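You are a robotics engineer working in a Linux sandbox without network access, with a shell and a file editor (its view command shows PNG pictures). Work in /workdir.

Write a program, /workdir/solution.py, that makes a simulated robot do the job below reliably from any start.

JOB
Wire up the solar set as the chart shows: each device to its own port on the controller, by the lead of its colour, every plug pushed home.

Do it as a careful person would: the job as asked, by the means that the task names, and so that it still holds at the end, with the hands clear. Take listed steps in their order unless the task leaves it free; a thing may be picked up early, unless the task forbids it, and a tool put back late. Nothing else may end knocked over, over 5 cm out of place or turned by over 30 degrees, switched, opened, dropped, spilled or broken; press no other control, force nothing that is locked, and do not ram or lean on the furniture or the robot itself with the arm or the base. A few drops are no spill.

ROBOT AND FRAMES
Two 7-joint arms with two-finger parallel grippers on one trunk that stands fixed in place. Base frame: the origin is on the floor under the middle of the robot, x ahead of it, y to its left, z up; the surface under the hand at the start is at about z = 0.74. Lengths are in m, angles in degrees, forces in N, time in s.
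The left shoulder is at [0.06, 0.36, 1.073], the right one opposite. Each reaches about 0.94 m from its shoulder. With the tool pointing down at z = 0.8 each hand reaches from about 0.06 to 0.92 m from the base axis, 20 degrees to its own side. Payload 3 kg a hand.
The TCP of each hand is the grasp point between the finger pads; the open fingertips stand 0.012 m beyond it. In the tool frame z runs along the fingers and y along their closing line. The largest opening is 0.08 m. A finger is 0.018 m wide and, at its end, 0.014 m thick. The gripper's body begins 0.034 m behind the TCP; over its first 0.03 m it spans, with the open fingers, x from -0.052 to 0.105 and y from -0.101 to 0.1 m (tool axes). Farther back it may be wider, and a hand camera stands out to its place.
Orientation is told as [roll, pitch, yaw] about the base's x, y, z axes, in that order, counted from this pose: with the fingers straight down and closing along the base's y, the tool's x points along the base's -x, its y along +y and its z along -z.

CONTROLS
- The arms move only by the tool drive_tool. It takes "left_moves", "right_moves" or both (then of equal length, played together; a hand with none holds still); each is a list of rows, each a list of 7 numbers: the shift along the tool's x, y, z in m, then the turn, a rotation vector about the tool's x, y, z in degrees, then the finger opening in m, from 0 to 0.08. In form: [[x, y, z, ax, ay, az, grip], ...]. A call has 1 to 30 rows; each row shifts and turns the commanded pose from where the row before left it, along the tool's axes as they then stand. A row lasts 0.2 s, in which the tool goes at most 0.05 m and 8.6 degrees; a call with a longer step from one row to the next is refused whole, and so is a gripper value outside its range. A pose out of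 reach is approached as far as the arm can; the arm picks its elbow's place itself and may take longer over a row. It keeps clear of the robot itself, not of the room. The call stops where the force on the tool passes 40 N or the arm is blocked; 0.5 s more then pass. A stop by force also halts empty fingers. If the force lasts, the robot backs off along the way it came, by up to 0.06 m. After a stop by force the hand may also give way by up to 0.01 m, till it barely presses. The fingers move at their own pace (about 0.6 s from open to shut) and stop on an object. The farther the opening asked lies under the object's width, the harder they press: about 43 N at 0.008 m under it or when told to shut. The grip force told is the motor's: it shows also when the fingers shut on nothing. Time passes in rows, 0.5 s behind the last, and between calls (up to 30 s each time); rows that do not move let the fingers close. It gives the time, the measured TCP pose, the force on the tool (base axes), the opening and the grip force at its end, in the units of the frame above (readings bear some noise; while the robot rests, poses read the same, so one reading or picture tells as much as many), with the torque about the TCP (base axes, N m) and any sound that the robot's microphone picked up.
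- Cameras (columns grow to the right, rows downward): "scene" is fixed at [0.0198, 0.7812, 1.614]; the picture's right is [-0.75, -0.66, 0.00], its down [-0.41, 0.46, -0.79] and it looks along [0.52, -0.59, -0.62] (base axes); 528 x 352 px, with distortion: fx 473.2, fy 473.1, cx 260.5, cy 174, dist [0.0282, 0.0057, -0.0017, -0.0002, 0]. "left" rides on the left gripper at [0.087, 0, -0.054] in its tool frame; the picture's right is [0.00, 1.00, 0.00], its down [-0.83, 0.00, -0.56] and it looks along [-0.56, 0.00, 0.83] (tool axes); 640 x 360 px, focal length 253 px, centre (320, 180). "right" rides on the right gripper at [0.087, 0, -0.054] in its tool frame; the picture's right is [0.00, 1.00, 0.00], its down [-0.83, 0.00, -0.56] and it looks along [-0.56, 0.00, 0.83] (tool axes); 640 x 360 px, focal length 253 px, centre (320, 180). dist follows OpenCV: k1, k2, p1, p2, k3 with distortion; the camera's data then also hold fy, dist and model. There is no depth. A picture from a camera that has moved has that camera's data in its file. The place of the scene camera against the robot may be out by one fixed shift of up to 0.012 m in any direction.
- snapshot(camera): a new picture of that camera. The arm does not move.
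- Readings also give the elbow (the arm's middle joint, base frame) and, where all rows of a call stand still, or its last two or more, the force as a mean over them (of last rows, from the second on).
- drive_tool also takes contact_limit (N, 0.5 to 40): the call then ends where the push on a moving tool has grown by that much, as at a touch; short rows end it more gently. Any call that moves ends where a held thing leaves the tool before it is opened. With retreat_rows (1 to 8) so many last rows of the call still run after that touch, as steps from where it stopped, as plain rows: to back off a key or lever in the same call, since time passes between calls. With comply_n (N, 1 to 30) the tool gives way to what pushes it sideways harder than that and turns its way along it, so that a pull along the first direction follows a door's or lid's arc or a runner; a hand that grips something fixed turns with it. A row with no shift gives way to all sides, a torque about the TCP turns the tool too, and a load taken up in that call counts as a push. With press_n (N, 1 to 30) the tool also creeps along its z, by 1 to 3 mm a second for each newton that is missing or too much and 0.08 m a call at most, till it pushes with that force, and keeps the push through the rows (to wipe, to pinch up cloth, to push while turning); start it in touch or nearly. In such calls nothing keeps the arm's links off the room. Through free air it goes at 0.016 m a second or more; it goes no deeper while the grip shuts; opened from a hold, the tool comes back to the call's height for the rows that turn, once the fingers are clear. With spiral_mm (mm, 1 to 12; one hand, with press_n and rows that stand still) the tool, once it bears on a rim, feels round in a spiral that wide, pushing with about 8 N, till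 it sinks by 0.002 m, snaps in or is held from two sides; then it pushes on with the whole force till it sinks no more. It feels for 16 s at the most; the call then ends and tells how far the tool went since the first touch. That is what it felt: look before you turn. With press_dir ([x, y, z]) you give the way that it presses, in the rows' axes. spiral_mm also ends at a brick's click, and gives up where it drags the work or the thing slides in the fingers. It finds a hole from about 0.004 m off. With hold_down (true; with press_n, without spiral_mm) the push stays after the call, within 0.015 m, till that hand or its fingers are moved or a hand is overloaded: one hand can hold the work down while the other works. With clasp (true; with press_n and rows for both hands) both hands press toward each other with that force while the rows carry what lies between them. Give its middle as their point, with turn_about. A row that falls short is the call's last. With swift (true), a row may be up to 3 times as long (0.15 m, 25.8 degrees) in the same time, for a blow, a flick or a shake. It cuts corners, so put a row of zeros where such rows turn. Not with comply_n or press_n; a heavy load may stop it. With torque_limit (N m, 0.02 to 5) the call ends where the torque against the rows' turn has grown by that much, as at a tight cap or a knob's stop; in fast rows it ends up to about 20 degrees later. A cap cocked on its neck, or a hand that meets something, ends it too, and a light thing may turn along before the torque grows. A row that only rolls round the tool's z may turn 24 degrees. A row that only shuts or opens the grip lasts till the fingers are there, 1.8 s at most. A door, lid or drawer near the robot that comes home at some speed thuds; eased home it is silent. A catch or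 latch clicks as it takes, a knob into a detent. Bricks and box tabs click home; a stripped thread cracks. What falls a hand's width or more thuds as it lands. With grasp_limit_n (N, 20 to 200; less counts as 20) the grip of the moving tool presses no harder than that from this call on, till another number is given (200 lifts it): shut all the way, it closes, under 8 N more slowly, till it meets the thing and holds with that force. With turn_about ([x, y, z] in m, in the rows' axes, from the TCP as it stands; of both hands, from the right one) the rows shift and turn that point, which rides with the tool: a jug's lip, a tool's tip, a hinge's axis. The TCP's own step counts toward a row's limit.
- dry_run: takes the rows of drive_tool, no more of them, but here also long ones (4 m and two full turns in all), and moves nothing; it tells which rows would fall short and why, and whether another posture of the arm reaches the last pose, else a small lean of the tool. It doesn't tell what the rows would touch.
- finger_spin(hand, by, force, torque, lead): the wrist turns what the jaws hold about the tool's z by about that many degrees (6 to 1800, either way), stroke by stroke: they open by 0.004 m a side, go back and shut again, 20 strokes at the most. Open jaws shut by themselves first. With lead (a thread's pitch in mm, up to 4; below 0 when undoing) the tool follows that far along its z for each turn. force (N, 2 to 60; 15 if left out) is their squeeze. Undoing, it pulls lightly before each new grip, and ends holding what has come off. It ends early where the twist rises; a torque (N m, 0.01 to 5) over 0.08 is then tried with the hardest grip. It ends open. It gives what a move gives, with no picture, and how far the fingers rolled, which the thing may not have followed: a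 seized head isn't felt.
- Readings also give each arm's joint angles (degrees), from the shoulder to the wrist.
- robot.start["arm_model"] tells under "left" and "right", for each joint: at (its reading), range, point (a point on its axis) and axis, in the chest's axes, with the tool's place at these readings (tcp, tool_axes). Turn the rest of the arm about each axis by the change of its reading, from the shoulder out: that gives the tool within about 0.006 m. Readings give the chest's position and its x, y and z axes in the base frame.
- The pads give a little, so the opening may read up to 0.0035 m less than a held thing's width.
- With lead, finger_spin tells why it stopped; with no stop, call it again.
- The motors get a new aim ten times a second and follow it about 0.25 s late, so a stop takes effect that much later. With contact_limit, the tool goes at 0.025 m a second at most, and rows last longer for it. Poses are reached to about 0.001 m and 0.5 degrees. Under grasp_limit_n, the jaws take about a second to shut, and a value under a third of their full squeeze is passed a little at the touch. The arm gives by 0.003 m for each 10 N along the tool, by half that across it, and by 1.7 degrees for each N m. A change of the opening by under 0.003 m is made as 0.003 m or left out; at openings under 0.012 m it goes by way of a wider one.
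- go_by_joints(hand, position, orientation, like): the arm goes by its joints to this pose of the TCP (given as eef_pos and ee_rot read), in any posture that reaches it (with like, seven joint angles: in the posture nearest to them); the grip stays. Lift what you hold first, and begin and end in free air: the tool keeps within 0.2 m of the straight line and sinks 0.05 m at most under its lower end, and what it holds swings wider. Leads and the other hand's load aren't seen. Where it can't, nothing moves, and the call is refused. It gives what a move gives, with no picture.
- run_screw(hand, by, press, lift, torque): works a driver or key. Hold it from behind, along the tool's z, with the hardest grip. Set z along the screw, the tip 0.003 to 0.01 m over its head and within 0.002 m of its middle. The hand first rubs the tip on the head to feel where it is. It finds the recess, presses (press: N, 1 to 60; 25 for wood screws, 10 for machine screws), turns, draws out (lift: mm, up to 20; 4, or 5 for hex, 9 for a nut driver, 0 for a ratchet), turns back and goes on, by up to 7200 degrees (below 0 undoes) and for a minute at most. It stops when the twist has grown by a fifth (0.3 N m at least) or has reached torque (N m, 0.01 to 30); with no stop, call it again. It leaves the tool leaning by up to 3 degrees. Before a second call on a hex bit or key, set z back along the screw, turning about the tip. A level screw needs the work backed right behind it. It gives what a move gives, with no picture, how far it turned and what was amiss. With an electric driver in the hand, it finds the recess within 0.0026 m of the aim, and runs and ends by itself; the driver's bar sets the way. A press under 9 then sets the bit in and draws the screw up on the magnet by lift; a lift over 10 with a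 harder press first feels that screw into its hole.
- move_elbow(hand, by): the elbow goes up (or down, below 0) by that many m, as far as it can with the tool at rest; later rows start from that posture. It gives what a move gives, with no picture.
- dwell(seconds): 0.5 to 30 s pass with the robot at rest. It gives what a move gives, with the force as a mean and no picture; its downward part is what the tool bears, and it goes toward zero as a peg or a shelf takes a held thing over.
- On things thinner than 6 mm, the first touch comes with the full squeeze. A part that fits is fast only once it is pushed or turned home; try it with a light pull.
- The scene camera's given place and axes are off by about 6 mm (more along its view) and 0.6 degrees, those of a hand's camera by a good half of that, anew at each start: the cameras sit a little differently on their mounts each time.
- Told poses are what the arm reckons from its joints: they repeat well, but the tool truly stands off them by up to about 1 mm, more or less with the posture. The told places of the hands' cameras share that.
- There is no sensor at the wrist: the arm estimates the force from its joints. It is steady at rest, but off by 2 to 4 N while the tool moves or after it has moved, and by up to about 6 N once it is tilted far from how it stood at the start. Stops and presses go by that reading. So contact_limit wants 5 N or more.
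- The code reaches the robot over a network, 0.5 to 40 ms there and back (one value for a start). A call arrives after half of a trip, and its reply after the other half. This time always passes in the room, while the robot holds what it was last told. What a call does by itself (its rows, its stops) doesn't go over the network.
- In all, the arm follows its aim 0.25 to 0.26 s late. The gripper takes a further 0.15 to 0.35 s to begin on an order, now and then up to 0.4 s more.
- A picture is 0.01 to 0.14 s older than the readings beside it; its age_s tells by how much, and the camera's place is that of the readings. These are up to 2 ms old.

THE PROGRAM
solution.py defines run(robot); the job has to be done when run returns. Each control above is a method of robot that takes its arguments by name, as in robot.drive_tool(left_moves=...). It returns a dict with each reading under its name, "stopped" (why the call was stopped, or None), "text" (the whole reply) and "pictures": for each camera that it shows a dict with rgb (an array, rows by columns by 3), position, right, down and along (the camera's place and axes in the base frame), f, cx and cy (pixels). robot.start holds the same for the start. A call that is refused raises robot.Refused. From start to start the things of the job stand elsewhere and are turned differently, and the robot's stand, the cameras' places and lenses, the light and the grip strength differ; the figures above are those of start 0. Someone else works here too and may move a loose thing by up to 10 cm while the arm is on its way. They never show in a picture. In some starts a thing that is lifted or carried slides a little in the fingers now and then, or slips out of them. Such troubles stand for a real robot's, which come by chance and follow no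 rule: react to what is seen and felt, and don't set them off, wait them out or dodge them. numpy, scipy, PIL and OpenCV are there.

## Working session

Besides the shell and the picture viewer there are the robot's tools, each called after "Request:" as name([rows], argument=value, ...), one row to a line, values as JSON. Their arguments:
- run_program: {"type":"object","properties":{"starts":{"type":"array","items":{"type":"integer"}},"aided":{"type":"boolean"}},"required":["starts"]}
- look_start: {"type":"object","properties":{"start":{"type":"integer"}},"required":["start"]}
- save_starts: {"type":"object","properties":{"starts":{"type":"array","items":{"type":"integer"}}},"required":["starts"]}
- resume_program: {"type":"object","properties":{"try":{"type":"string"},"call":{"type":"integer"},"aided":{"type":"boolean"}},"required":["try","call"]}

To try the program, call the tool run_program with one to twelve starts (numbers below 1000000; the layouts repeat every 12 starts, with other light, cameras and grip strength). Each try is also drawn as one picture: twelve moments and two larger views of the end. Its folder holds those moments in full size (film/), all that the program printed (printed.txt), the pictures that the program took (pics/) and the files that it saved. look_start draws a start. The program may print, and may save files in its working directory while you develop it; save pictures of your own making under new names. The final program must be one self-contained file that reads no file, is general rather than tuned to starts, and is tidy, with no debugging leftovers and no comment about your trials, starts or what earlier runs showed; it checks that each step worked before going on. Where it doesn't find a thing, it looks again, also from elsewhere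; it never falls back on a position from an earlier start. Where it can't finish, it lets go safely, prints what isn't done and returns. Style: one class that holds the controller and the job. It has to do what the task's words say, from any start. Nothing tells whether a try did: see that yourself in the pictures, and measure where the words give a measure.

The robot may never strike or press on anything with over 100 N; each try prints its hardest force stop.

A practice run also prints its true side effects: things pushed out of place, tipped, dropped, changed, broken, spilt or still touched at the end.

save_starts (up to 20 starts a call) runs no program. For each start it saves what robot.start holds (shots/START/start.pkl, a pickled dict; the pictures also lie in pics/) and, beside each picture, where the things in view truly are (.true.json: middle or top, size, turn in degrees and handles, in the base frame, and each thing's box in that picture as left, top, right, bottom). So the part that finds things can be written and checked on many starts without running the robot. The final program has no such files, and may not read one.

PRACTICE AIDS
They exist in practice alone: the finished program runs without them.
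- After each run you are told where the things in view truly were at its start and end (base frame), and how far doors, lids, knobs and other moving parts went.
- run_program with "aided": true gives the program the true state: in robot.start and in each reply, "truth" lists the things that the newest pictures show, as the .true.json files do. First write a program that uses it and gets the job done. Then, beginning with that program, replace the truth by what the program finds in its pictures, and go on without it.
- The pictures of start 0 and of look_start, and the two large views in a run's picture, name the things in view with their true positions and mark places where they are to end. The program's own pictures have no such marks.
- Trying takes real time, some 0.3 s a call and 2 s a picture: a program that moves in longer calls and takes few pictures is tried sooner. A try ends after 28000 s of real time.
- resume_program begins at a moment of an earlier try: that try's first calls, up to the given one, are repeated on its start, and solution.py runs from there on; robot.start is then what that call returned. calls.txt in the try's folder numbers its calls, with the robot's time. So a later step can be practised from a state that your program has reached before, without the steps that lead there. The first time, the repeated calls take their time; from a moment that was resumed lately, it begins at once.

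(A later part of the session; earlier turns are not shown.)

```bash
cd /workdir && sed -n 1,520p src/b_job.py
```

```text
# ---------------------------------------------------------------------------------------------- poses

def pose(position, yaw, tilt):
    return Record(position=np.array(position, float), yaw=float(yaw), tilt=float(tilt), axes=attitude(yaw, tilt))


def shifted(start, shift):
    return pose(start.position + shift, start.yaw, start.tilt)


def raised(start, height):
    return shifted(start, UP * max(height - start.position[2], 0.0))


def overreach(hand, position, axes):
    """By how much a pose lies beyond the arm's easy reach, and the level way back toward the shoulder."""
    back = np.array([0.06, 0.36 * SIDE[hand], 1.073]) - position + 0.207 * axes[:, 2]
    along = back @ axes[:, 2]
    return np.hypot(along, np.linalg.norm(back - along * axes[:, 2]) - 0.088) - 0.67, unit(back * [1, 1, 0])


def within_reach(hand, goal):
    for _ in range(4):
        excess, back = overreach(hand, goal.position, goal.axes)
        goal = shifted(goal, back * max(excess, 0.0))
    return goal


def strain(hand, goal):
    """A cost for poses near the end of the arm's reach."""
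    excess = overreach(hand, goal.position, goal.axes)[0]
    return np.inf if excess > 0.03 else max(excess + 0.02, 0.0) * 30


def course(hand, route, step, turn):
    """Evenly spaced poses along a route, after its first one."""
    poses = []
    for start, goal in zip(route, route[1:]):
        shift, swing = goal.position - start.position, np.array([wrapped(goal.yaw - start.yaw), goal.tilt - start.tilt])
        count = int(max(np.linalg.norm(shift) / step, np.linalg.norm(swing) / turn)) + 1
        inner = [pose(start.position + shift * k / count, *([start.yaw, start.tilt] + swing * k / count)) for k in range(1, count)]
        poses += [within_reach(hand, each) if np.linalg.norm(swing) > 15 else each for each in inner] + [goal]
    return poses


def rows_through(start, poses, opening):
    """Rows for drive_tool that lead from start through the poses."""
    rows = []
    for before, after in zip([start] + poses, poses):
        shift, swing = after.position - before.position, Rotation.from_matrix(before.axes.T @ after.axes).as_rotvec()
        count = int(max(np.linalg.norm(shift) / 0.049, np.degrees(np.linalg.norm(swing)) / 8.5)) + 1
        for k in range(count):
            axes = before.axes @ Rotation.from_rotvec(swing * k / count).as_matrix()
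            rows.append((axes.T @ shift / count).tolist() + (np.degrees(swing) / count).tolist() + [opening])
    return rows


def finger_drop(tilt):
    """How far below the TCP the fingers' lowest corner is."""
    return 0.012 * np.cos(np.radians(tilt)) + 0.009 * abs(np.sin(np.radians(tilt)))


def as_held(plug, grasp):
    """A plug's middle and axis in the tool frame, once the fingers have shut on it and lined it up."""
    flat = np.array([1.0, 0.0, 1.0])
    return Record(centre=(plug.centre - grasp.position) @ grasp.axes * flat, axis=unit(plug.axes[:, 0] @ grasp.axes * flat))


def upright_over(socket, held, yaw, height=0.0):
    """The pose in which a held plug points straight down, its tip at a height over the socket."""
    tilt = np.degrees(np.arctan2(held.axis[0], held.axis[2]))
    return pose(socket + UP * height - attitude(yaw, tilt) @ (held.centre + PIN_TIP * held.axis), yaw, tilt)


class SolarWiring:
    """Drives the two arms and does the job.

    A plug is taken by its sides with the hand leaning back over its cable. The hand then leans the other way, which
    points the pin down, and pushes it in. A plug that can't be taken like that is first laid somewhere better.
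    """

    WIDE, AJAR = 0.08, 0.03         # finger openings: to look, and around a plug
    TRAVEL, CARRY = 0.235, 0.16     # heights of the TCP over the table: empty, and with a plug
    SPAN = 0.38                     # how far apart a lead's plugs may be laid
    SNAG = 14                       # the pull, in N, at which a move among the cables ends
    PUSH, LEAN = 28, 8              # N: to push a plug home, and to stay in touch with it

    # The stops of a tour: the point looked at (x, y from the controller), the hand's yaw and tilt, the camera's distance.
    TOUR = ((0.1, 0.18, 35, 10, 0.23), (0.05, 0.04, -25, 0, 0.2), (0.08, 0.08, -100, -10, 0.22),
            (0.08, 0.04, -180, -34, 0.23), (0.14, 0.26, -180, -34, 0.21), (0.13, 0.25, -60, -5, 0.21))

    # Ways to take a plug: the hand's stances (tilt, turn, cost), and how far behind the plug's middle (back, cost).
    TO_CONNECT = (((-45, 0, 0.0), (-40, 0, 0.5), (-50, 0, 0.5)), ((0.007, 0.0), (0.01, 0.5), (0.004, 0.7)))
    TO_MOVE = (((-20, 0, 0.0), (0, 0, 0.2), (-45, 0, 0.3), (15, 0, 0.6), (-20, 180, 0.8), (0, 180, 0.8), (-45, 180, 1.0)),
               ((0.004, 0.0), (0.0, 0.3), (0.009, 0.3), (-0.006, 0.8), (-0.011, 1.6)))

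    def __init__(self, robot):
        self.robot = robot
        self.readings = robot.start
        self.arms = {hand: {name: np.array(value) for name, value in robot.start['arm_model'][hand].items()}
                     | {'chest': robot.start['chest position']} for hand in HANDS}
        self.opening = {hand: min(float(robot.start[hand + '_opening']), self.WIDE) for hand in HANDS}
        self.mounts = {hand: np.zeros(6) for hand in HANDS}
        self.gains = {}
        self.table = 0.74
        self.centre = None                                  # of the controller's top
        self.bench = None
        self.sockets = {}                                   # (colour, 'port' or 'device') -> place
        self.solids = []
        self.seated = {}                                    # the same keys -> axes of the plug that sits there
        self.latched = 0                                    # plugs heard to click in, less those heard to pop out
        self.views, self.plugs, self.cables = [], {}, {}    # the last survey
        self.setbacks = dict.fromkeys(COLOURS, 0)
        self.habits = {colour: Counter() for colour in COLOURS}     # costs for the kinds of step that haven't led on
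        self.failures = []                                  # poses in which a step didn't work

    # ------------------------------------------------------------------------------------------ moving

    def command(self, control, **arguments):
        """Runs one of the robot's controls, keeps its readings and listens. True if a plug clicked in."""
        self.readings = control(**arguments)
        heard = self.readings['text'].partition('heard')[2].partition('\n')[0]
        self.latched += heard.count('snap') - heard.count('pop')
        return 'snap' in heard

    def where(self, hand):
        axes = Rotation.from_euler('xyz', self.readings[hand + '_ee_rot'], degrees=True).as_matrix() @ attitude(0, 0)
        here = pose(self.readings[hand + '_eef_pos'], bearing(axes[:, 1]) - 90, np.degrees(np.arctan2(-axes[2, 0], -axes[2, 2])))
        here.axes = axes
        return here

    def is_at(self, hand, goal, margin):
        here = self.where(hand)
        turn = Rotation.from_matrix(here.axes.T @ goal.axes).magnitude()
        return np.linalg.norm(here.position - goal.position) < margin and turn < 10 * margin

    def move(self, routes, step=0.045, **options):
        """Leads one hand or both through their lists of poses. True if they arrived."""
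        rows = {hand: rows_through(self.where(hand), course(hand, [self.where(hand)] + goals, step, 8.0), self.opening[hand])
                for hand, goals in routes.items()}
        count = max(len(each) for each in rows.values()) + 1
        for hand in rows:
            rows[hand] += [[0.0] * 6 + [self.opening[hand]]] * (count - len(rows[hand]))
        for first in range(0, count, 30):
            self.command(self.robot.drive_tool, **{hand + '_moves': rows[hand][first:first + 30] for hand in rows}, **options)
            if self.readings['stopped']:
                return False
        return all(self.is_at(hand, goals[-1], 0.008) for hand, goals in routes.items())

    def feel(self, hand, goals, limit=SNAG, step=0.02):
        """Moves slowly, and no further once something resists."""
        return self.move({hand: goals}, step, contact_limit=limit)

    def rest(self):
        self.command(self.robot.dwell, seconds=0.5)

    def press(self, hand, force, rock=0.0, **options):
        """Presses straight down with the shut hand, which may rock by some degrees. True if a plug clicked in."""
        rows = [[0.0, 0.0, 0.0, 0.0, rock / 4, 0.0, 0.0]] * 4 + [[0.0] * 7] * 4
        down = -UP @ self.where(hand).axes
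        return self.command(self.robot.drive_tool, **{hand + '_moves': rows}, press_n=force, press_dir=down.tolist(), **options)

    def set_fingers(self, hand, opening):
        self.opening[hand] = opening
        self.command(self.robot.drive_tool, **{hand + '_moves': [[0.0] * 6 + [opening]] * 4})
        return self.readings[hand + '_opening']

    def above(self, hand, goal, height):
        return within_reach(hand, raised(goal, self.table + height))

    def fixed_boxes(self):
        ground = np.r_[self.centre[:2], self.table]
        return np.array([box for box, _ in self.solids] + [self.box_at(ground, box) for box in SURROUNDINGS])

    def postures(self, hand, route):
        """The postures in which an arm can begin a route, the best first, with costs for the limits and things it comes near."""
        model, now, boxes = self.arms[hand], np.array(self.readings[hand + '_joint angles']), self.fixed_boxes()
        tall = boxes[boxes[:, 5] > self.table + self.CARRY]

        def closeness(arm, floor):
            elbow, wrist, flange = arm.pivots[:, 3], arm.pivots[:, 4], arm.pivots[:, 6]
            links = box_distance(np.stack([elbow, (elbow + wrist) / 2, wrist, flange], 1), boxes) - ARM_RADII
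            ends = arm.tcp[:, None] + HAND_ENDS @ arm.tool.transpose(0, 2, 1)
            gap = np.hstack([links, box_distance(ends, tall) - 0.03, ends[..., 2] - floor]).min(1)
            return (np.maximum(0.03 - gap, 0) / 0.012) ** 2 + 1000 * np.maximum(-gap, 0) + 20 * np.maximum(1.15 - elbow[:, 2], 0)

        first = joints = steer(model, np.vstack([now, POSTURES]), route[0], 16)
        swing = np.max([closeness(arm_chain(model, now + share * (first - now)), self.table + self.CARRY)
                        for share in np.linspace(0.15, 0.85, 6)], 0)
        worst = 0.0
        for goal in route[:1] + course(hand, route, 0.09, 25):
            joints = steer(model, joints, goal, 3)
            arm, margin = arm_chain(model, joints), joint_margin(joints)
            miss = np.linalg.norm(arm.tcp - goal.position, axis=1) + 0.1 * np.linalg.norm(arm.tool - goal.axes, axis=(1, 2))
            worst = np.maximum(worst, closeness(arm, 0.0) + (np.maximum(20 - margin, 0) / 8) ** 2 + 1000 * miss)
        costs = worst + swing + np.abs(first - now).max(1) / 150
        return [Record(joints=first[k], cost=costs[k]) for k in np.argsort(costs)]

    def swing_to(self, hand, route):
        """Takes a raised, empty hand by its joints to the beginning of a route. True if it arrived."""
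        goal, postures = route[0], self.postures(hand, route)
        orientation = Rotation.from_matrix(goal.axes @ attitude(0, 0).T).as_euler('xyz', degrees=True)
        for posture in (each for each in postures if each.cost < postures[0].cost + 4):
            if self.is_at(hand, goal, 0.005) and np.abs(posture.joints - self.readings[hand + '_joint angles']).max() < 10:
                return True
            try:
                self.command(self.robot.go_by_joints, hand=hand, position=goal.position.tolist(), orientation=orientation.tolist(),
                             like=posture.joints.tolist())
                return self.is_at(hand, goal, 0.02)
            except self.robot.Refused:
                continue
        return False

    def park(self, *hands):
        goals = {hand: pose([0.38, 0.48 * SIDE[hand], 1.14], 0, 0) for hand in hands}
        for hand in sorted(hands, key=lambda each: -SIDE[each] * self.where(each).position[1]):
            if not self.is_at(hand, goals[hand], 0.02):
                self.rise(hand)
                if not self.swing_to(hand, [goals[hand]]):
                    self.move({hand: [goals[hand]]})

    def rise(self, hand):
        """Takes an empty hand up to where it can travel. If a cable hangs on it, it first draws back from under that."""
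        for aside in (0.0, 0.04, -0.08, 0.0):
            here = self.where(hand)
            if here.position[2] > self.table + self.TRAVEL - 0.02 or self.feel(hand, [self.above(hand, here, self.TRAVEL)]):
                return
            self.feel(hand, [shifted(self.where(hand), attitude(here.yaw, 0) @ [0.05, aside, 0.015])])

    # ------------------------------------------------------------------------------------------ looking

    def as_view(self, hand, picture):
        view = Record(hand=hand, rgb=picture['rgb'].astype(np.float32), f=picture['f'], centre=np.array([picture['cx'], picture['cy']]),
                      told_position=np.array(picture['position']), told_axes=np.array([picture[k] for k in ('right', 'down', 'along')]),
                      tool=self.where(hand), opening=self.readings[hand + '_opening'])
        return remount(view, self.mounts[hand])

    def photograph(self, *hands):
        self.rest()
        return [self.as_view(hand, self.robot.snapshot(camera=hand)['pictures'][hand]) for hand in hands]

    def interpret(self, view):
        """Adds to a view what hides the table in it, what could be taken for a lead, and the leads' colours."""
        size = view.rgb.shape[:2]
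        view.cover = np.zeros(size, np.float32)
        lookalike = {colour: np.ones(size, np.uint8) for colour in COLOURS}
        pixels = np.stack(np.meshgrid(np.arange(size[1]), np.arange(size[0])), -1)
        ways = rays(view, pixels)
        ground = view.position + ways * ((self.table - view.position[2]) / np.minimum(ways[..., 2:], -1e-3))
        bare = ((ground[..., :2] > self.bench[0::2]) & (ground[..., :2] < (self.bench + BEHIND)[1::2])).all(-1)
        for mask in lookalike.values():
            mask[bare] = 0
        for box, colours in sorted(self.solids, key=lambda solid: solid[0][5]):
            paint(view, view.cover, corners(box), box[5])
            for colour, mask in lookalike.items():
                paint(view, mask, corners(box), int(colour in colours))
        for key, axes in self.seated.items():
            middle = self.sockets[key] + UP * HALF_LENGTH
            paint(view, view.cover, middle + PLUG_BODY @ axes.T, middle[2] + HALF_LENGTH, 1)
        for finger in np.split(finger_boxes(view.opening, view.opening), 2):
            points = np.vstack([corners(box) for box in finger] + [corners(finger[-1]) - [0, 0, 0.015]])
            paint(view, view.cover, view.tool.position + points @ view.tool.axes.T, 9.0)
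        view.lookalike = {colour: mask > 0 for colour, mask in lookalike.items()}
        wood = view.rgb[bare & (view.cover == 0)]
        wood = np.median(wood, 0) if len(wood) > 5000 else WOOD
< truncated lines 268-281 >
...e(hand).position[1] - self.centre[1]))
        routes = {hand: [self.lookout(hand, (-0.18, 0.06, 0.28), 0, -8), self.lookout(hand, (-0.04, 0.29, 0.29), 0, -24)] for hand in HANDS}
        routes[outer].reverse()
        for hand in (inner, outer):
            self.rise(hand)
            if not self.swing_to(hand, routes[hand]):
                self.park(hand)
                self.swing_to(hand, routes[hand])
        self.opening = dict.fromkeys(HANDS, self.WIDE)
        views = []
        for stop in range(2):
            self.move({hand: [routes[hand][stop]] for hand in HANDS})
            views += self.photograph(*HANDS)
        return views

    def find_controller(self):
        """Finds the row of five ports, from further places if the first pictures don't show it."""
        views = [self.as_view(hand, self.robot.start['pictures'][hand]) for hand in HANDS]
        grid = level_grid(0.4, 0.9, -0.5, 0.5, self.table + PORT_HEIGHT, 0.001)
        for x, y in ((0.42, 0.15), (0.36, 0.25), (0.5, 0.12), (None, None)):
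            rows = [sum(np.roll(cv2.dilate(ring_map(view, grid), np.ones((5, 5))), round(k * PORT_PITCH * 1000), 1) for k in range(-2, 3))
                    for view in views]
            best = max(rows, key=np.max)
            if best.max() > 4.1:
                self.centre = grid[np.unravel_index(best.argmax(), best.shape)]
                return True
            if x is not None:
                self.move({hand: [pose([x, SIDE[hand] * y - 0.05, 1.05], 0, -10)] for hand in HANDS})
                views = self.photograph(*HANDS)
        return False

    def tour(self, height, spread=0.0):
        """Twelve pictures of the controller and the devices from all sides, with the hands at least so high."""
        views = []
        for hand, other in (HANDS, HANDS[::-1]):
            stops = [self.lookout(hand, np.array([x, y + spread, 0.0]) - distance * attitude(yaw, tilt) @ GAZE, yaw, tilt)
                     for x, y, yaw, tilt, distance in self.TOUR]
            stops = [self.above(hand, goal, height) for goal in stops]
            self.park(other)
            for goal in stops if self.swing_to(hand, [self.above(hand, stops[0], self.TRAVEL)] + stops) else ():
                self.move({hand: [goal]})
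                views += self.photograph(hand)
            self.move({hand: [self.above(hand, self.where(hand), self.TRAVEL)]})
        return views

    def measure_set(self):
        """Measures the ten sockets and the cameras' mounts together, and tells the devices apart."""
        self.park(*HANDS)
        views = self.overview()
        for spread in (0.0, 0.04, -0.04):
            views += self.tour(0.0, spread)
            for view in views:
                view.rings = getattr(view, 'rings', None) or find_rings(view, self.centre)
            self.mounts, points = adjust_bundle(views, self.centre)
            if len(points) == 2 * len(CHART) and self.name_sockets(points, views):
                return True
        return False

    def name_sockets(self, points, views):
        """Sorts the sockets into ports and devices; a device is known by its colour and height."""
        points = points[np.argsort(np.linalg.norm((points - self.centre) * [1, 0.5, 0], axis=1))]
        ports, others = sorted(points[:5], key=lambda point: -point[1]), points[5:]
        if np.abs(np.linalg.norm(np.diff(ports, axis=0), axis=1) - PORT_PITCH).max() > 0.003:
            return False
        around = np.array([[0.019 * heading(angle) for angle in range(-30, 121, 10)]])
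        tops = np.array([np.median([np.median(sample(view, view.rgb, point + around)[0], 0) for view in views
                                    if any(np.linalg.norm(project(view, point) - ring) < 3 for ring in view.rings)], 0) for point in others])
        left, devices = list(range(len(others))), {}
        for name, mark in (('radio', tops[:, 0] - tops[:, 2]), ('pump', tops[:, 2] - tops[:, 0]), ('battery', others[:, 2]),
                           ('lamp', tops.min(1)), ('panel', -tops.max(1))):
            left.sort(key=lambda k: mark[k])
            devices[name] = others[left.pop()]
        self.centre = np.mean(ports, 0)
        self.table = self.centre[2] - PORT_HEIGHT
        self.bench = BENCH + self.centre[[0, 0, 1, 1]]
        for port, (colour, name) in zip(ports, CHART.items()):
            self.sockets[colour, 'port'], self.sockets[colour, 'device'] = port, devices[name]
        parts = [(self.centre, CONTROLLER, 'white')] + [(devices[name], *part) for name in DEVICES for part in DEVICES[name]]
        self.solids = [(self.box_at(origin, box), colours.split()) for origin, box, colours in parts]
        return True

    def box_at(self, origin, box):
        return np.r_[box[:4] + origin[[0, 0, 1, 1]], self.table, origin[2] + box[4]]

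    def survey(self):
        """A quick look at the open table. It also notes any socket that has lost its plug."""
        views = self.overview()
        for key in list(self.seated):
            x, y, z = self.sockets[key]
            grid = level_grid(x - 0.02, x + 0.02, y - 0.02, y + 0.02, z, 0.001)
            if max(ring_map(view, grid)[17:24, 17:24].max() for view in views) > 0.95:
                del self.seated[key]
        self.views = [self.interpret(view) for view in views]
        self.find_leads(self.bench, np.array([0.0, 0.012, 0.024, PORT_HEIGHT]))

    def inspect(self, spread):
        """Adds a tour to the survey. That shows cables in the air, and plugs on and among the devices."""
        self.views += [self.interpret(view) for view in self.tour(self.TRAVEL, spread)]
        self.find_leads(self.bench + BEHIND, np.arange(0.0, 0.09, 0.009))

    def find_leads(self, area, heights):
        for colour in COLOURS:
            loose = len(self.open_sockets(colour))
            self.plugs[colour] = find_plugs(self.views, colour, area, self.table + HALF_WIDTH + heights)[:loose] if loose else []
        self.cables = find_cables(self.views, area + [0, 0.03, 0, 0], self.table)

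    def open_sockets(self, colour):
        return [(colour, end) for end in ('port', 'device') if (colour, end) not in self.seated]

    # ------------------------------------------------------------------------------------------ planning

    def agenda(self):
        """The leads still to do: one that is begun comes first, one that lies under another waits for that."""
        todo = [colour for colour in ORDER if self.open_sockets(colour)]
        covered = {colour: covered_lengths(self.views, self.plugs[colour], self.table) for colour in todo}
        return sorted(todo, key=lambda colour: (self.setbacks[colour] // 4, len(self.open_sockets(colour)),
                                                any(covered[colour][other] > covered[other][colour] + 1.5 for other in todo)))

    def obstacles(self, plug=None, cable_stays=True):
        """What a hand has to keep clear of: fixed boxes, other plugs and cables, all but the plug it goes for."""
        others = [(other.centre, other.axes) for plugs in self.plugs.values() for other in plugs if other is not plug]
        others += [(self.sockets[key] + UP * HALF_LENGTH, axes) for key, axes in self.seated.items()]
        shape = np.vstack([PLUG_BODY, PLUG_BODY[:4] * [0, 1, 1], [[PIN_TIP, 0, 0], [-TAIL, 0, 0], [-0.021, 0, 0]]])
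        hard = np.vstack([np.full((1, 3), 9.0)] + [middle + shape @ axes.T for middle, axes in others])
        soft = [np.full((1, 3), 9.0)]
        for colour, points in self.cables.items():
            if plug is None or colour != plug.colour:
                soft.append(points)
            elif cable_stays:
                soft.append(points[box_distance((points - plug.centre) @ plug.axes, np.array([[-0.04, 0.02, -0.012, 0.012, -0.02, 0.03]])) > 0])
        return Record(boxes=self.fixed_boxes(), hard=hard, soft=np.vstack(soft))

    def crowding(self, goal, things, opening, narrowest=2 * HALF_WIDTH):
        """A cost for how near a hand comes to things on its way down to a pose; infinite if it would hit one."""
        fingers = finger_boxes(narrowest, opening)
        palm, tips = (goal.position + points @ goal.axes.T for points in hand_outline(narrowest, opening))
        points = np.vstack([palm, tips])
        near = things.boxes[((things.boxes[:, 0::2] < points.max(0) + 0.02) & (things.boxes[:, 1::2] > points.min(0) - 0.02)).all(1)]
        fixed = min(box_distance(points, near).min() if len(near) else 1.0, palm[:, 2].min() - self.table)
        if fixed < 0.004:
            return np.inf
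        hard, soft = (points[np.linalg.norm(points - goal.position, axis=1) < 0.16] for points in (things.hard, things.soft))
        lifts = np.array([0.0, 0.012, 0.03, 0.06])[:, None, None] * UP
        plugs = box_distance((hard - goal.position - lifts) @ goal.axes, np.vstack([fingers, PALM])).min(initial=1.0)
        if plugs < 0.0005:
            return np.inf
        local = (soft - goal.position - lifts) @ goal.axes
        pinched = (box_distance(local[0], finger_boxes(0.0, opening)) < 0.001).sum()
        brushed = (box_distance(local, np.vstack([fingers, PALM])) < 0.003).any(0).sum()
        return (max(0.012 - fixed, 0) * 200 + max(0.006 - plugs, 0) * 300 + 0.6 * min(pinched, 12) + 0.35 * np.sqrt(brushed)
                + self.misgivings(goal))

    def misgivings(self, goal):
        """A cost for poses like those in which a step has failed."""
        return sum((np.linalg.norm(goal.position - failed.position) < 0.025)
                   * (1 + 6 * np.exp(-(np.linalg.norm(goal.axes - failed.axes) / 0.35) ** 2)) for failed in self.failures)

    def grasp_pose(self, plug, tilt, turn, back, lift):
        """The pose that takes a plug by its sides. Without a turn, the camera is on the pin's side."""
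        axis = plug.axes[:, 0]
        tilt += np.degrees(np.arcsin(-axis[2])) * np.sign(heading(turn)[0])
        position = plug.centre - back * axis + UP * (finger_drop(tilt) - HALF_WIDTH + lift)
        position[2] = max(position[2], self.table + finger_drop(tilt) + lift)
        return pose(position, bearing(-axis) + turn, tilt)

    def grasps(self, hand, plug, stances, backs):
        """The best way to take a plug in each stance (tilt, turn, cost), so far back from its middle (back, cost)."""
        things, best = self.obstacles(plug), []
        for tilt, turn, stance_cost in stances if plug.spill < DISTINCT else ():
            ways = []
            for (back, back_cost), skew, lift in itertools.product(backs, (0, 15, -15, 28, -28), (0.003, 0.0055)):
                style = (tilt, turn + skew, back, lift)
                goal = self.grasp_pose(plug, *style)
                cost = stance_cost + back_cost + (skew / 18) ** 2 + (lift - 0.003) * 300 + strain(hand, goal)
                ways += [Record(cost=cost + (self.AJAR - opening) * 100, style=style, turn=turn, pose=goal, opening=opening + 0.0004 * abs(skew))
                         for opening in (self.AJAR, 0.023)]
            best += cheapest(ways, lambda way: self.crowding(way.pose, things, way.opening), 1)
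        return best

    def cable_grasps(self, hand, colour, plug):
        """The best ways in which a hand can take a cable near a loose plug, or else far from the seated one."""
        points, anchor, things, ways = self.cables[colour], self.anchor(colour), self.obstacles(), []
        slack = np.full(len(points), np.inf) if anchor is None else lengths_along(points, anchor)
        if plug:
            lengths = lengths_along(points, plug.centre - TAIL * plug.axes[:, 0] * (plug.spill < DISTINCT))
        else:
            lengths = min(slack[slack < np.inf].max(initial=0.0) + 0.08, CABLE_LENGTH) - slack
        for section in cable_sections(points, lengths):
            length = TAIL + lengths[section.index]
            cost = (2.2 if plug else 5.0) + 18 * length + 50 * max(0.33 - slack[section.index], 0)
            for turn, tilt in itertools.product((0, 180), (0, 15, -15)) if 0.045 < length < 0.25 else ():
                goal = raised(pose(section.point, bearing(section.way) + turn, tilt), self.table + finger_drop(tilt) + 0.001)
                ways.append(Record(cost=cost + abs(tilt) / 20 + strain(hand, goal), style=None, turn=turn, pose=goal, opening=0.022,
                                   length=length, section=section))

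        def crowding(way):
            local = (things.soft - way.section.point) @ plug_axes(way.section.way)
            foreign = things.soft[(np.abs(local) > [0.03, 0.008, 0.015]).any(1)]
            return self.crowding(way.pose, Record(boxes=things.boxes, hard=things.hard, soft=foreign), way.opening, 2 * CABLE_RADIUS)

        return cheapest(ways, crowding, 3)

    def pushes(self, hand, key, held, things):
        """The best poses in which a hand can push a held plug home, all turned differently."""
        options = []
        for yaw in range(-90, 91, 5):
            goal = upright_over(self.sockets[key], held, yaw, HALF_LENGTH - PIN_TIP)
            options.append(Record(cost=strain(hand, goal) + (yaw / 70) ** 2, pose=goal))
        best = []
        for push in cheapest(options, lambda option: self.crowding(option.pose, things, self.AJAR), len(options)):
            if all(abs(push.pose.yaw - other.pose.yaw) > 15 for other in best):
                best.append(push)
        return best[:4]

    def anchor(self, colour):
        """Where this lead's cable leaves its seated plug, if it has one."""
        return next((self.sockets[key] + UP * (HALF_LENGTH + TAIL) for key in self.seated if key[0] == colour), None)

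    def carry_route(self, hand, start, goal):
        return [self.above(hand, start, self.CARRY), self.above(hand, goal, self.CARRY), goal]

    def arm_cost(self, plan):
        """Lays out the route of a plan that takes something up and sets it down, and gives the cost of the best posture for it."""
        grasp = plan.way.pose
        plan.route = ([self.above(plan.hand, grasp, self.TRAVEL), grasp] + self.carry_route(plan.hand, grasp, plan.goal)
                      + [self.above(plan.hand, plan.goal, self.TRAVEL)])
        cost = self.postures(plan.hand, plan.route)[0].cost
        return cost if cost < 8 + min(self.setbacks[plan.colour], 4) else np.inf

    def reaches(self, hand, goal):
        return self.postures(hand, [self.above(hand, goal, self.TRAVEL), goal])[0].cost < 12

    def plan_connection(self, colour):
        """The best way to take a plug of this colour as it lies and push it into the lead's next socket."""
        key, plans = self.open_sockets(colour)[0], []
        for plug, hand in itertools.product(self.plugs[colour], HANDS):
            things = self.obstacles(plug, cable_stays=False)
            left_at_edge = sum(max(self.bench[0] + 0.09 - other.centre[0], 0) for other in self.plugs[colour] if other is not plug)
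            for way in self.grasps(hand, plug, *self.TO_CONNECT):
                for push in self.pushes(hand, key, as_held(plug, way.pose), things):
```

```bash
cd /workdir && sed -n 264,285p src/b_job.py; echo ......; sed -n 520,851p src/b_job.py
```

```text
            paint(view, view.cover, view.tool.position + points @ view.tool.axes.T, 9.0)
        view.lookalike = {colour: mask > 0 for colour, mask in lookalike.items()}
        wood = view.rgb[bare & (view.cover == 0)]
        wood = np.median(wood, 0) if len(wood) > 5000 else WOOD
        gain = self.gains.setdefault(view.hand, WOOD / wood * wood[1] / WOOD[1])
        view.shares = colour_shares(view.rgb * (gain * WOOD[1] / wood[1]).astype(np.float32), bare & (view.cover == 0))
        leads = {colour: cv2.dilate(share * ~view.lookalike[colour], np.ones((3, 3))) > 0.6 for colour, share in view.shares.items()}
        view.foreign = {colour: (sum(leads.values()) > leads[colour]) & (view.shares[colour] < 0.5) for colour in COLOURS}
        return view

    def lookout(self, hand, eye, yaw, tilt):
        """The pose that puts the hand's camera at eye: counted from the controller, y toward the hand's side."""
        yaw *= SIDE[hand]
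        return within_reach(hand, pose(self.centre + np.multiply(eye, [1, SIDE[hand], 1]) - attitude(yaw, tilt) @ CAMERA, yaw, tilt))

    def overview(self):
        """Four pictures of the table: each hand takes one of its own side and one of the middle."""
        inner, outer = sorted(HANDS, key=lambda hand: SIDE[hand] * (self.where(hand).position[1] - self.centre[1]))
        routes = {hand: [self.lookout(hand, (-0.18, 0.06, 0.28), 0, -8), self.lookout(hand, (-0.04, 0.29, 0.29), 0, -24)] for hand in HANDS}
        routes[outer].reverse()
        for hand in (inner, outer):
            self.rise(hand)
......
                for push in self.pushes(hand, key, as_held(plug, way.pose), things):
                    cost = way.cost + push.cost + 30 * left_at_edge + abs(wrapped(push.pose.yaw - way.pose.yaw)) / 120
                    plans.append(Record(cost=cost, hand=hand, colour=colour, plug=plug, way=way, key=key, goal=push.pose))
        return next(iter(cheapest(plans, self.arm_cost, 1)), None)

    def resting_places(self, colour, plug, origin):
        """Places and directions in which to lay a plug, each with a plan for connecting it from there."""
        things, key = self.obstacles(plug or Record(colour=colour), cable_stays=False), self.open_sockets(colour)[0]
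        anchor = self.anchor(colour)
        pushes = {hand: [push for push in self.pushes(hand, key, USUAL_HOLD, things) if self.reaches(hand, push.pose)] for hand in HANDS}
        places = {hand: [] for hand in HANDS}
        for spot in level_grid(*(self.bench + CLEARING), self.table + HALF_WIDTH, 0.025).reshape(-1, 3):
            room, distance = np.linalg.norm((np.vstack([things.hard, things.soft]) - spot)[:, :2], axis=1).min(), np.linalg.norm(spot - origin)
            if anchor is None:
                natural, cost = bearing(plug.axes[:, 0]), 15 * distance
            else:
                span = np.linalg.norm((spot - anchor)[:2])
                natural, cost = bearing(spot - anchor), 4 * distance + 12 * abs(span - 0.28) + (np.inf if span > self.SPAN else 0)
            cost += 30 * max(0.07 - room, 0) + 25 * max(self.bench[0] + 0.11 - spot[0], 0) + 60 * max(0.05 - distance, 0)
            if room > 0.022 and box_distance(spot[None], things.boxes)[0] > 0.04 and cost < np.inf:
                for turn, hand in itertools.product((0, 25, -25, 50, -50, 80, -80), HANDS):
                    laid = Record(centre=spot, axes=plug_axes(heading(natural + turn)), hand=hand, pushes=pushes[hand], things=things)
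                    laid.way = Record(pose=self.grasp_pose(laid, -45, 0, 0.007, 0.003))
                    laid.cost = cost + (turn / 40) ** 2 + 2 * strain(hand, laid.way.pose) + min([np.inf] + [push.cost for push in laid.pushes])
                    places[hand].append(laid)
        return [laid for hand in HANDS for laid in cheapest(places[hand], lambda each: self.crowding(each.way.pose, things, 0.06), 100, 400)]

    def plan_transfer(self, colour):
        """The best way to move a plug of this colour to a better place, by its body or else by its cable."""
        plans = {hands: [] for hands in itertools.product(HANDS, HANDS)}
        for plug in self.plugs[colour] + [None]:
            ways = [(hand, way) for hand in HANDS
                    for way in self.cable_grasps(hand, colour, plug) + (self.grasps(hand, plug, *self.TO_MOVE) if plug else [])
                    if self.reaches(hand, way.pose)]
            for laid in self.resting_places(colour, plug, plug.centre if plug else ways[0][1].pose.position) if ways else ():
                for hand, way in ways:
                    if way.style:
                        goal = self.grasp_pose(laid, way.style[0], way.turn, way.style[2], way.style[3] + 0.001)
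                    else:
                        goal = pose(laid.centre - way.length * laid.axes[:, 0] + 0.013 * UP, bearing(laid.axes[:, 0]) + way.turn, way.pose.tilt)
                    cost = way.cost + laid.cost + strain(hand, goal) + abs(wrapped(goal.yaw - way.pose.yaw)) / 90
                    plans[hand, laid.hand].append(Record(cost=cost, hand=hand, colour=colour, plug=plug, way=way, laid=laid, goal=goal))

        def both_moves(plan):
            laid = plan.laid
            if not hasattr(laid, 'onward'):
                laid.onward = min(self.arm_cost(Record(hand=laid.hand, colour=colour, way=laid.way, goal=push.pose)) for push in laid.pushes[:2])
            return laid.onward + self.arm_cost(plan) if laid.onward < np.inf else np.inf

        roomy = [cheapest(group, lambda plan: self.crowding(plan.goal, plan.laid.things, self.AJAR), 20, 400) for group in plans.values()]
        return next(iter(cheapest(sum(roomy, []), both_moves, 1)), None)

    def plan_drag(self, colour):
        """The best way to slide a plug of this colour out into the open, with the shut fingers on its back."""
        plans = []
        for plug, angle in itertools.product(self.plugs[colour], range(0, 360, 30)):
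            things = self.obstacles(plug)
            track = plug.centre + np.outer([0.02, 0.035, 0.05, 0.07], heading(angle))
            room = np.minimum(box_distance(track, things.boxes), cdist(track, things.hard).min(1))
            astray = max(box_distance(track[-1], np.r_[self.bench + CLEARING, 0.0, 9.0][None]), 0.0)
            for hand, yaw, ahead in itertools.product(HANDS, range(-180, 180, 30), (0.0, 0.006)) if room.min() > 0.012 else ():
                start = pose(plug.centre + ahead * heading(angle) + UP * (HALF_WIDTH + finger_drop(0)), yaw, 0)
                goal = shifted(start, track[-1] - plug.centre)
                cost = 40 * np.maximum(0.06 - room, 0).mean() + 100 * (astray + ahead) + (yaw / 120) ** 2 + strain(hand, start) + strain(hand, goal)
                plans.append(Record(cost=cost, hand=hand, colour=colour, plug=plug, way=Record(pose=start, opening=0.0, style=None),
                                    goal=goal, things=things))

        def crowding(plan):
            return max(self.crowding(each, plan.things, 0.0, 0.0) for each in course(plan.hand, [plan.goal, plan.way.pose], 0.04, 8) + [plan.goal])

        return next(iter(cheapest(cheapest(plans, crowding, 16), self.arm_cost, 1)), None)

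    # ------------------------------------------------------------------------------------------ handling

    def fail(self, goal):
        self.failures.append(goal)
        return False

    def holds_plug(self, hand):
        return 0.0105 < self.readings[hand + '_opening'] < 0.0155

    def withdraw(self, hand):
        """Opens the fingers a little and takes the hand back and up."""
        self.set_fingers(hand, max(self.opening[hand], self.AJAR - 0.003))
        here = self.where(hand)
        self.feel(hand, [shifted(here, -0.04 * here.axes[:, 2])])
        self.rise(hand)

    def approach(self, plan):
        """Brings the open hand to just over its grasp, the other one out of the way."""
        hand, grasp = plan.hand, plan.way.pose
        self.park(*(other for other in HANDS if other != hand))
        if not self.swing_to(hand, plan.route):
            return False
        self.opening[hand] = plan.way.opening + 0.012
        return self.move({hand: [self.above(hand, grasp, self.CARRY)]}) and self.feel(hand, [shifted(grasp, 0.045 * UP)])

    def grip(self, hand, grasp, opening):
        """Goes down around a plug or cable and shuts the fingers. True if the hand got there."""
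        self.set_fingers(hand, opening)
        if not (self.feel(hand, [shifted(grasp, 0.03 * UP), grasp], 8, 0.004) or self.is_at(hand, grasp, 0.003)):
            return False
        self.set_fingers(hand, 0.0)
        return True

    def take_plug(self, plan):
        """Takes a plug after a close look at it, and lifts it. Gives how it sits in the hand, or None."""
        hand, plug = plan.hand, plan.plug
        seen = fit_plug([self.interpret(*self.photograph(hand))], plug.colour, plug.centre, plug.axes, LYING_SLACK)
        if seen.views and (seen.fill < 0.55 or seen.spill > DISTINCT + 0.05 or np.linalg.norm(seen.centre - plug.centre) > 0.012):
            return None
        if not self.grip(hand, self.grasp_pose(seen, *plan.way.style), plan.way.opening) or not self.holds_plug(hand):
            return None
        held = as_held(seen, self.where(hand))
        self.feel(hand, [shifted(self.where(hand), 0.05 * UP)])
        if self.holds_plug(hand):
            return held
        self.set_down(hand, plan.way.pose)
        return None

    def points_forward(self, hand, colour, held):
        """Whether it is the pin, and not the cable, that sticks out of the fingers."""
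        view = self.interpret(*self.photograph(hand))
        beyond = held.centre + np.linspace(0.026, 0.04, 8)[:, None, None] * held.axis + np.outer(np.linspace(-0.004, 0.004, 5), [0, 1, 0])
        return sample(view, view.shares[colour], view.tool.position + beyond @ view.tool.axes.T).max(1).min() < 0.7

    def set_down(self, hand, goal):
        """Lowers what the hand holds to a pose near by, until it touches."""
        arrived = self.feel(hand, [shifted(goal, 0.02 * UP)])
        if arrived:
            self.feel(hand, [shifted(goal, 0.001 * UP)], 8, 0.004)
        return arrived

    def put_back(self, plan):
        """Lays whatever the hand still holds down where it was taken from."""
        if self.readings[plan.hand + '_opening'] > 0.0015:
            self.feel(plan.hand, self.carry_route(plan.hand, self.where(plan.hand), plan.way.pose)[:2])
            self.set_down(plan.hand, plan.way.pose)

    def clear_socket(self, hand, over, sweep):
        """Feels for the top beside a socket and wipes cables off it with the pin. Gives the TCP's height at the touch."""
        level, top = attitude(over.yaw, 0), None
        for side in (1, -1, 1, -1):
            beside = shifted(over, level @ [0, 0.008 * side, 0])
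            self.feel(hand, [raised(beside, over.position[2] + 0.009 if top is None else top + 0.003)], 8)
            self.rest()
            self.feel(hand, [shifted(beside, -0.009 * UP)], 5, 0.001)
            touch = self.where(hand).position[2]
            if top is not None and touch > top - 0.0012:
                return min(top, touch)
            top = touch
            middle = shifted(over, UP * (top + 0.001 - over.position[2]))
            turns = np.linspace(0, 3 * np.pi, 16)
            ring = np.column_stack([-0.016 * np.sin(turns), 0.011 * side * np.cos(turns), 0 * turns]) * sweep
            self.feel(hand, [shifted(self.where(hand), 0.001 * UP)] + [shifted(middle, level @ point) for point in ring], 10)
        return top

    def push_home(self, hand, tip, top):
        """Feels the pin into the hole and presses. A pin that sticks half way is rocked. True if the plug clicked in."""
        clicked, rocked = self.press(hand, self.PUSH, spiral_mm=5), False
        for rock in (0, 4, 4, -4, -4, -4, -4, 4, 4):
            stuck = self.holds_plug(hand) and 0.0025 < top - self.where(hand).position[2] < 0.012
            if clicked or not stuck or (rocked and self.readings['stopped']):
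                break
            clicked, rocked = self.press(hand, self.PUSH, rock, turn_about=tip.tolist()), True
        if rocked:
            self.press(hand, self.LEAN)
        return clicked

    def insert(self, hand, key, held, yaw):
        """Pushes the held plug into the socket under it until it clicks and its shoulder is down. True if it is home."""
        over, ahead, tip = upright_over(self.sockets[key], held, yaw), heading(yaw), held.centre + PIN_TIP * held.axis
        nudges, jams = [0.0 * ahead, 0.004 * ahead, -0.008 * ahead], 0
        while jams < 2:
            top = self.clear_socket(hand, over, 1 + 0.5 * jams)
            self.feel(hand, [shifted(over, UP * (top + 0.002 - over.position[2]))], 10)
            if not self.holds_plug(hand):
                break
            latched = self.latched
            clicked, here = self.push_home(hand, tip, top), self.where(hand)
            shift = here.position + here.axes @ tip - over.position - over.axes @ tip
            depth = top - over.position[2] - shift[2]
            if clicked and self.latched > latched and (depth > PIN_TIP - HALF_LENGTH - 0.0013 or jams):
                return True
            self.feel(hand, [raised(here, top + 0.012)], 38, 0.003)
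            if self.latched > latched:
                return True
            if depth > 0.012 or not self.holds_plug(hand):
                break
            if depth > 0.0025:
                over, jams = shifted(over, shift * [1, 1, 0]), jams + 1
            elif nudges:
                over = shifted(over, nudges.pop(0))
            else:
                break
        return False

    def connect(self, plan):
        hand, yaw = plan.hand, plan.goal.yaw
        held = self.approach(plan) and self.take_plug(plan)
        if not held:
            return self.fail(plan.way.pose)
        if not self.points_forward(hand, plan.colour, held):
            self.set_down(hand, plan.way.pose)
            return self.fail(plan.way.pose)
        over = upright_over(self.sockets[plan.key], held, yaw, 0.015)
        if self.feel(hand, self.carry_route(hand, self.where(hand), over)) and self.insert(hand, plan.key, held, yaw):
            self.seated[plan.key] = plug_axes(-UP, self.where(hand).axes[:, 1])
            return True
        self.put_back(plan)
        return self.fail(plan.goal)

    def transfer(self, plan):
        hand, way = plan.hand, plan.way
        if not self.approach(plan):
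            return self.fail(way.pose)
        if way.style:
            taken, route = self.take_plug(plan), self.carry_route(hand, way.pose, plan.goal)[:2]
        else:
            taken = self.grip(hand, way.pose, way.opening) and 0.001 < self.readings[hand + '_opening'] < 0.0038
            height = np.clip(way.length + 0.03, 0.11, self.TRAVEL)
            over = shifted(plan.goal, plan.laid.axes[:, 0] * max(way.length - 0.05, 0))
            route = [self.above(hand, way.pose, height), self.above(hand, over, height)]
        if not taken:
            return self.fail(way.pose)
        if self.feel(hand, route) and self.set_down(hand, plan.goal):
            return True
        self.put_back(plan)
        return self.fail(plan.goal)

    def drag(self, plan):
        hand, start = plan.hand, plan.way.pose
        if self.approach(plan):
            self.set_fingers(hand, 0.0)
            self.feel(hand, [shifted(start, 0.008 * UP)], 8)
            self.rest()
            self.feel(hand, [shifted(start, -0.008 * UP)], 5, 0.001)
            if self.is_at(hand, start, 0.0065):
                self.move({hand: [shifted(self.where(hand), plan.goal.position - start.position)]}, 0.004, press_n=5)
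            self.feel(hand, [shifted(self.where(hand), 0.03 * UP)])
        return self.is_at(hand, shifted(plan.goal, 0.03 * UP), 0.03) or self.fail(start)

    def reseat(self, key):
        """Takes hold of a plug that stands in its socket and presses it home again."""
        seat = self.seated.pop(key)
        things, plans = self.obstacles(Record(colour=key[0]), cable_stays=False), []
        self.seated[key] = seat
        for hand, turn in itertools.product(HANDS, range(0, 360, 90)):
            goal = upright_over(self.sockets[key], USUAL_HOLD, bearing(seat[:, 1]) + turn, HALF_LENGTH - PIN_TIP + 0.003)
            plans.append(Record(cost=strain(hand, goal) + self.crowding(goal, things, 0.026), hand=hand, colour=key[0],
                                way=Record(pose=goal, opening=0.026), goal=goal))
        for plan in cheapest(plans, self.arm_cost, 1):
            if self.approach(plan) and self.grip(plan.hand, plan.goal, plan.way.opening):
                if self.holds_plug(plan.hand):
                    self.press(plan.hand, self.PUSH)
                    self.press(plan.hand, self.LEAN)
                elif self.readings[plan.hand + '_opening'] < 0.006:
                    del self.seated[key]
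            self.withdraw(plan.hand)

    # ------------------------------------------------------------------------------------------ the job

    def next_step(self, colour):
        """The plan for the next thing that this lead needs: the most direct one, unless that is awkward or hasn't led on."""
        best = None
        for planner, action, detour in ((self.plan_connection, self.connect, 0), (self.plan_transfer, self.transfer, 4),
                                        (self.plan_drag, self.drag, 9)):
            detour += self.habits[colour][action]
            plan = planner(colour) if not best or best.cost > detour + 5 else None
            if plan and (not best or plan.cost + detour < best.cost):
                best, plan.cost, plan.action = plan, plan.cost + detour, action
        return best

    def advance(self, colour):
        """Does the next step for a lead, after a closer look unless the step is a plain one. True if it worked."""
        habits = self.habits[colour]
        plan = self.next_step(colour) if max(habits.values(), default=0) < 3 and self.plugs[colour] else None
        if not (plan and plan.way.style and plan.cost < 11.5):
            self.inspect((0.0, 0.04, -0.04)[self.setbacks[colour] % 3])
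            plan = self.next_step(colour)
        if not plan:
            return False
        worked = plan.action(plan)
        if self.where(plan.hand).position[2] < self.table + self.CARRY or self.opening[plan.hand] == 0:
            self.withdraw(plan.hand)
        habits[plan.action] += 1 if worked else 3
        if worked:
            for action in list(habits) if plan.action == self.connect else [self.connect]:
                habits[action] = 0
        return worked

    def mend(self, suspect):
        """After a plug was heard to pop and still stands in its socket, presses one after another until it clicks."""
        for key in sorted(self.seated, key=lambda each: each[0] != suspect):
            if self.latched < len(self.seated):
                self.reseat(key)
        self.latched = len(self.seated)

    def wire_up(self):
        """Looks, does one step, and looks again, until every socket holds its plug."""
        colour = None
        for _ in range(45):
            self.survey()
            if self.latched < len(self.seated):
                self.mend(colour)
                continue
            self.latched, todo = len(self.seated), self.agenda()
            if not todo or min(self.setbacks[each] for each in todo) > 11:
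                return
            colour = todo[0]
            if not self.advance(colour):
                self.setbacks[colour] += 1

    def finish(self):
        """Lets go, clears the hands and tells what isn't done."""
        for hand in HANDS:
            if self.opening[hand] == 0:
                self.withdraw(hand)
        if self.centre is not None:
            self.park(*HANDS)
        missing = [f'{colour} lead at the {CHART[colour] if end == "device" else "controller"}'
                   for colour in COLOURS for _, end in self.open_sockets(colour)]
        print('Not done: ' + ', '.join(missing) if missing else 'All five leads are plugged in.')


def run(robot):
    job = SolarWiring(robot)
    try:
        if job.find_controller() and job.measure_set():
            job.wire_up()
    finally:
        job.finish()
```

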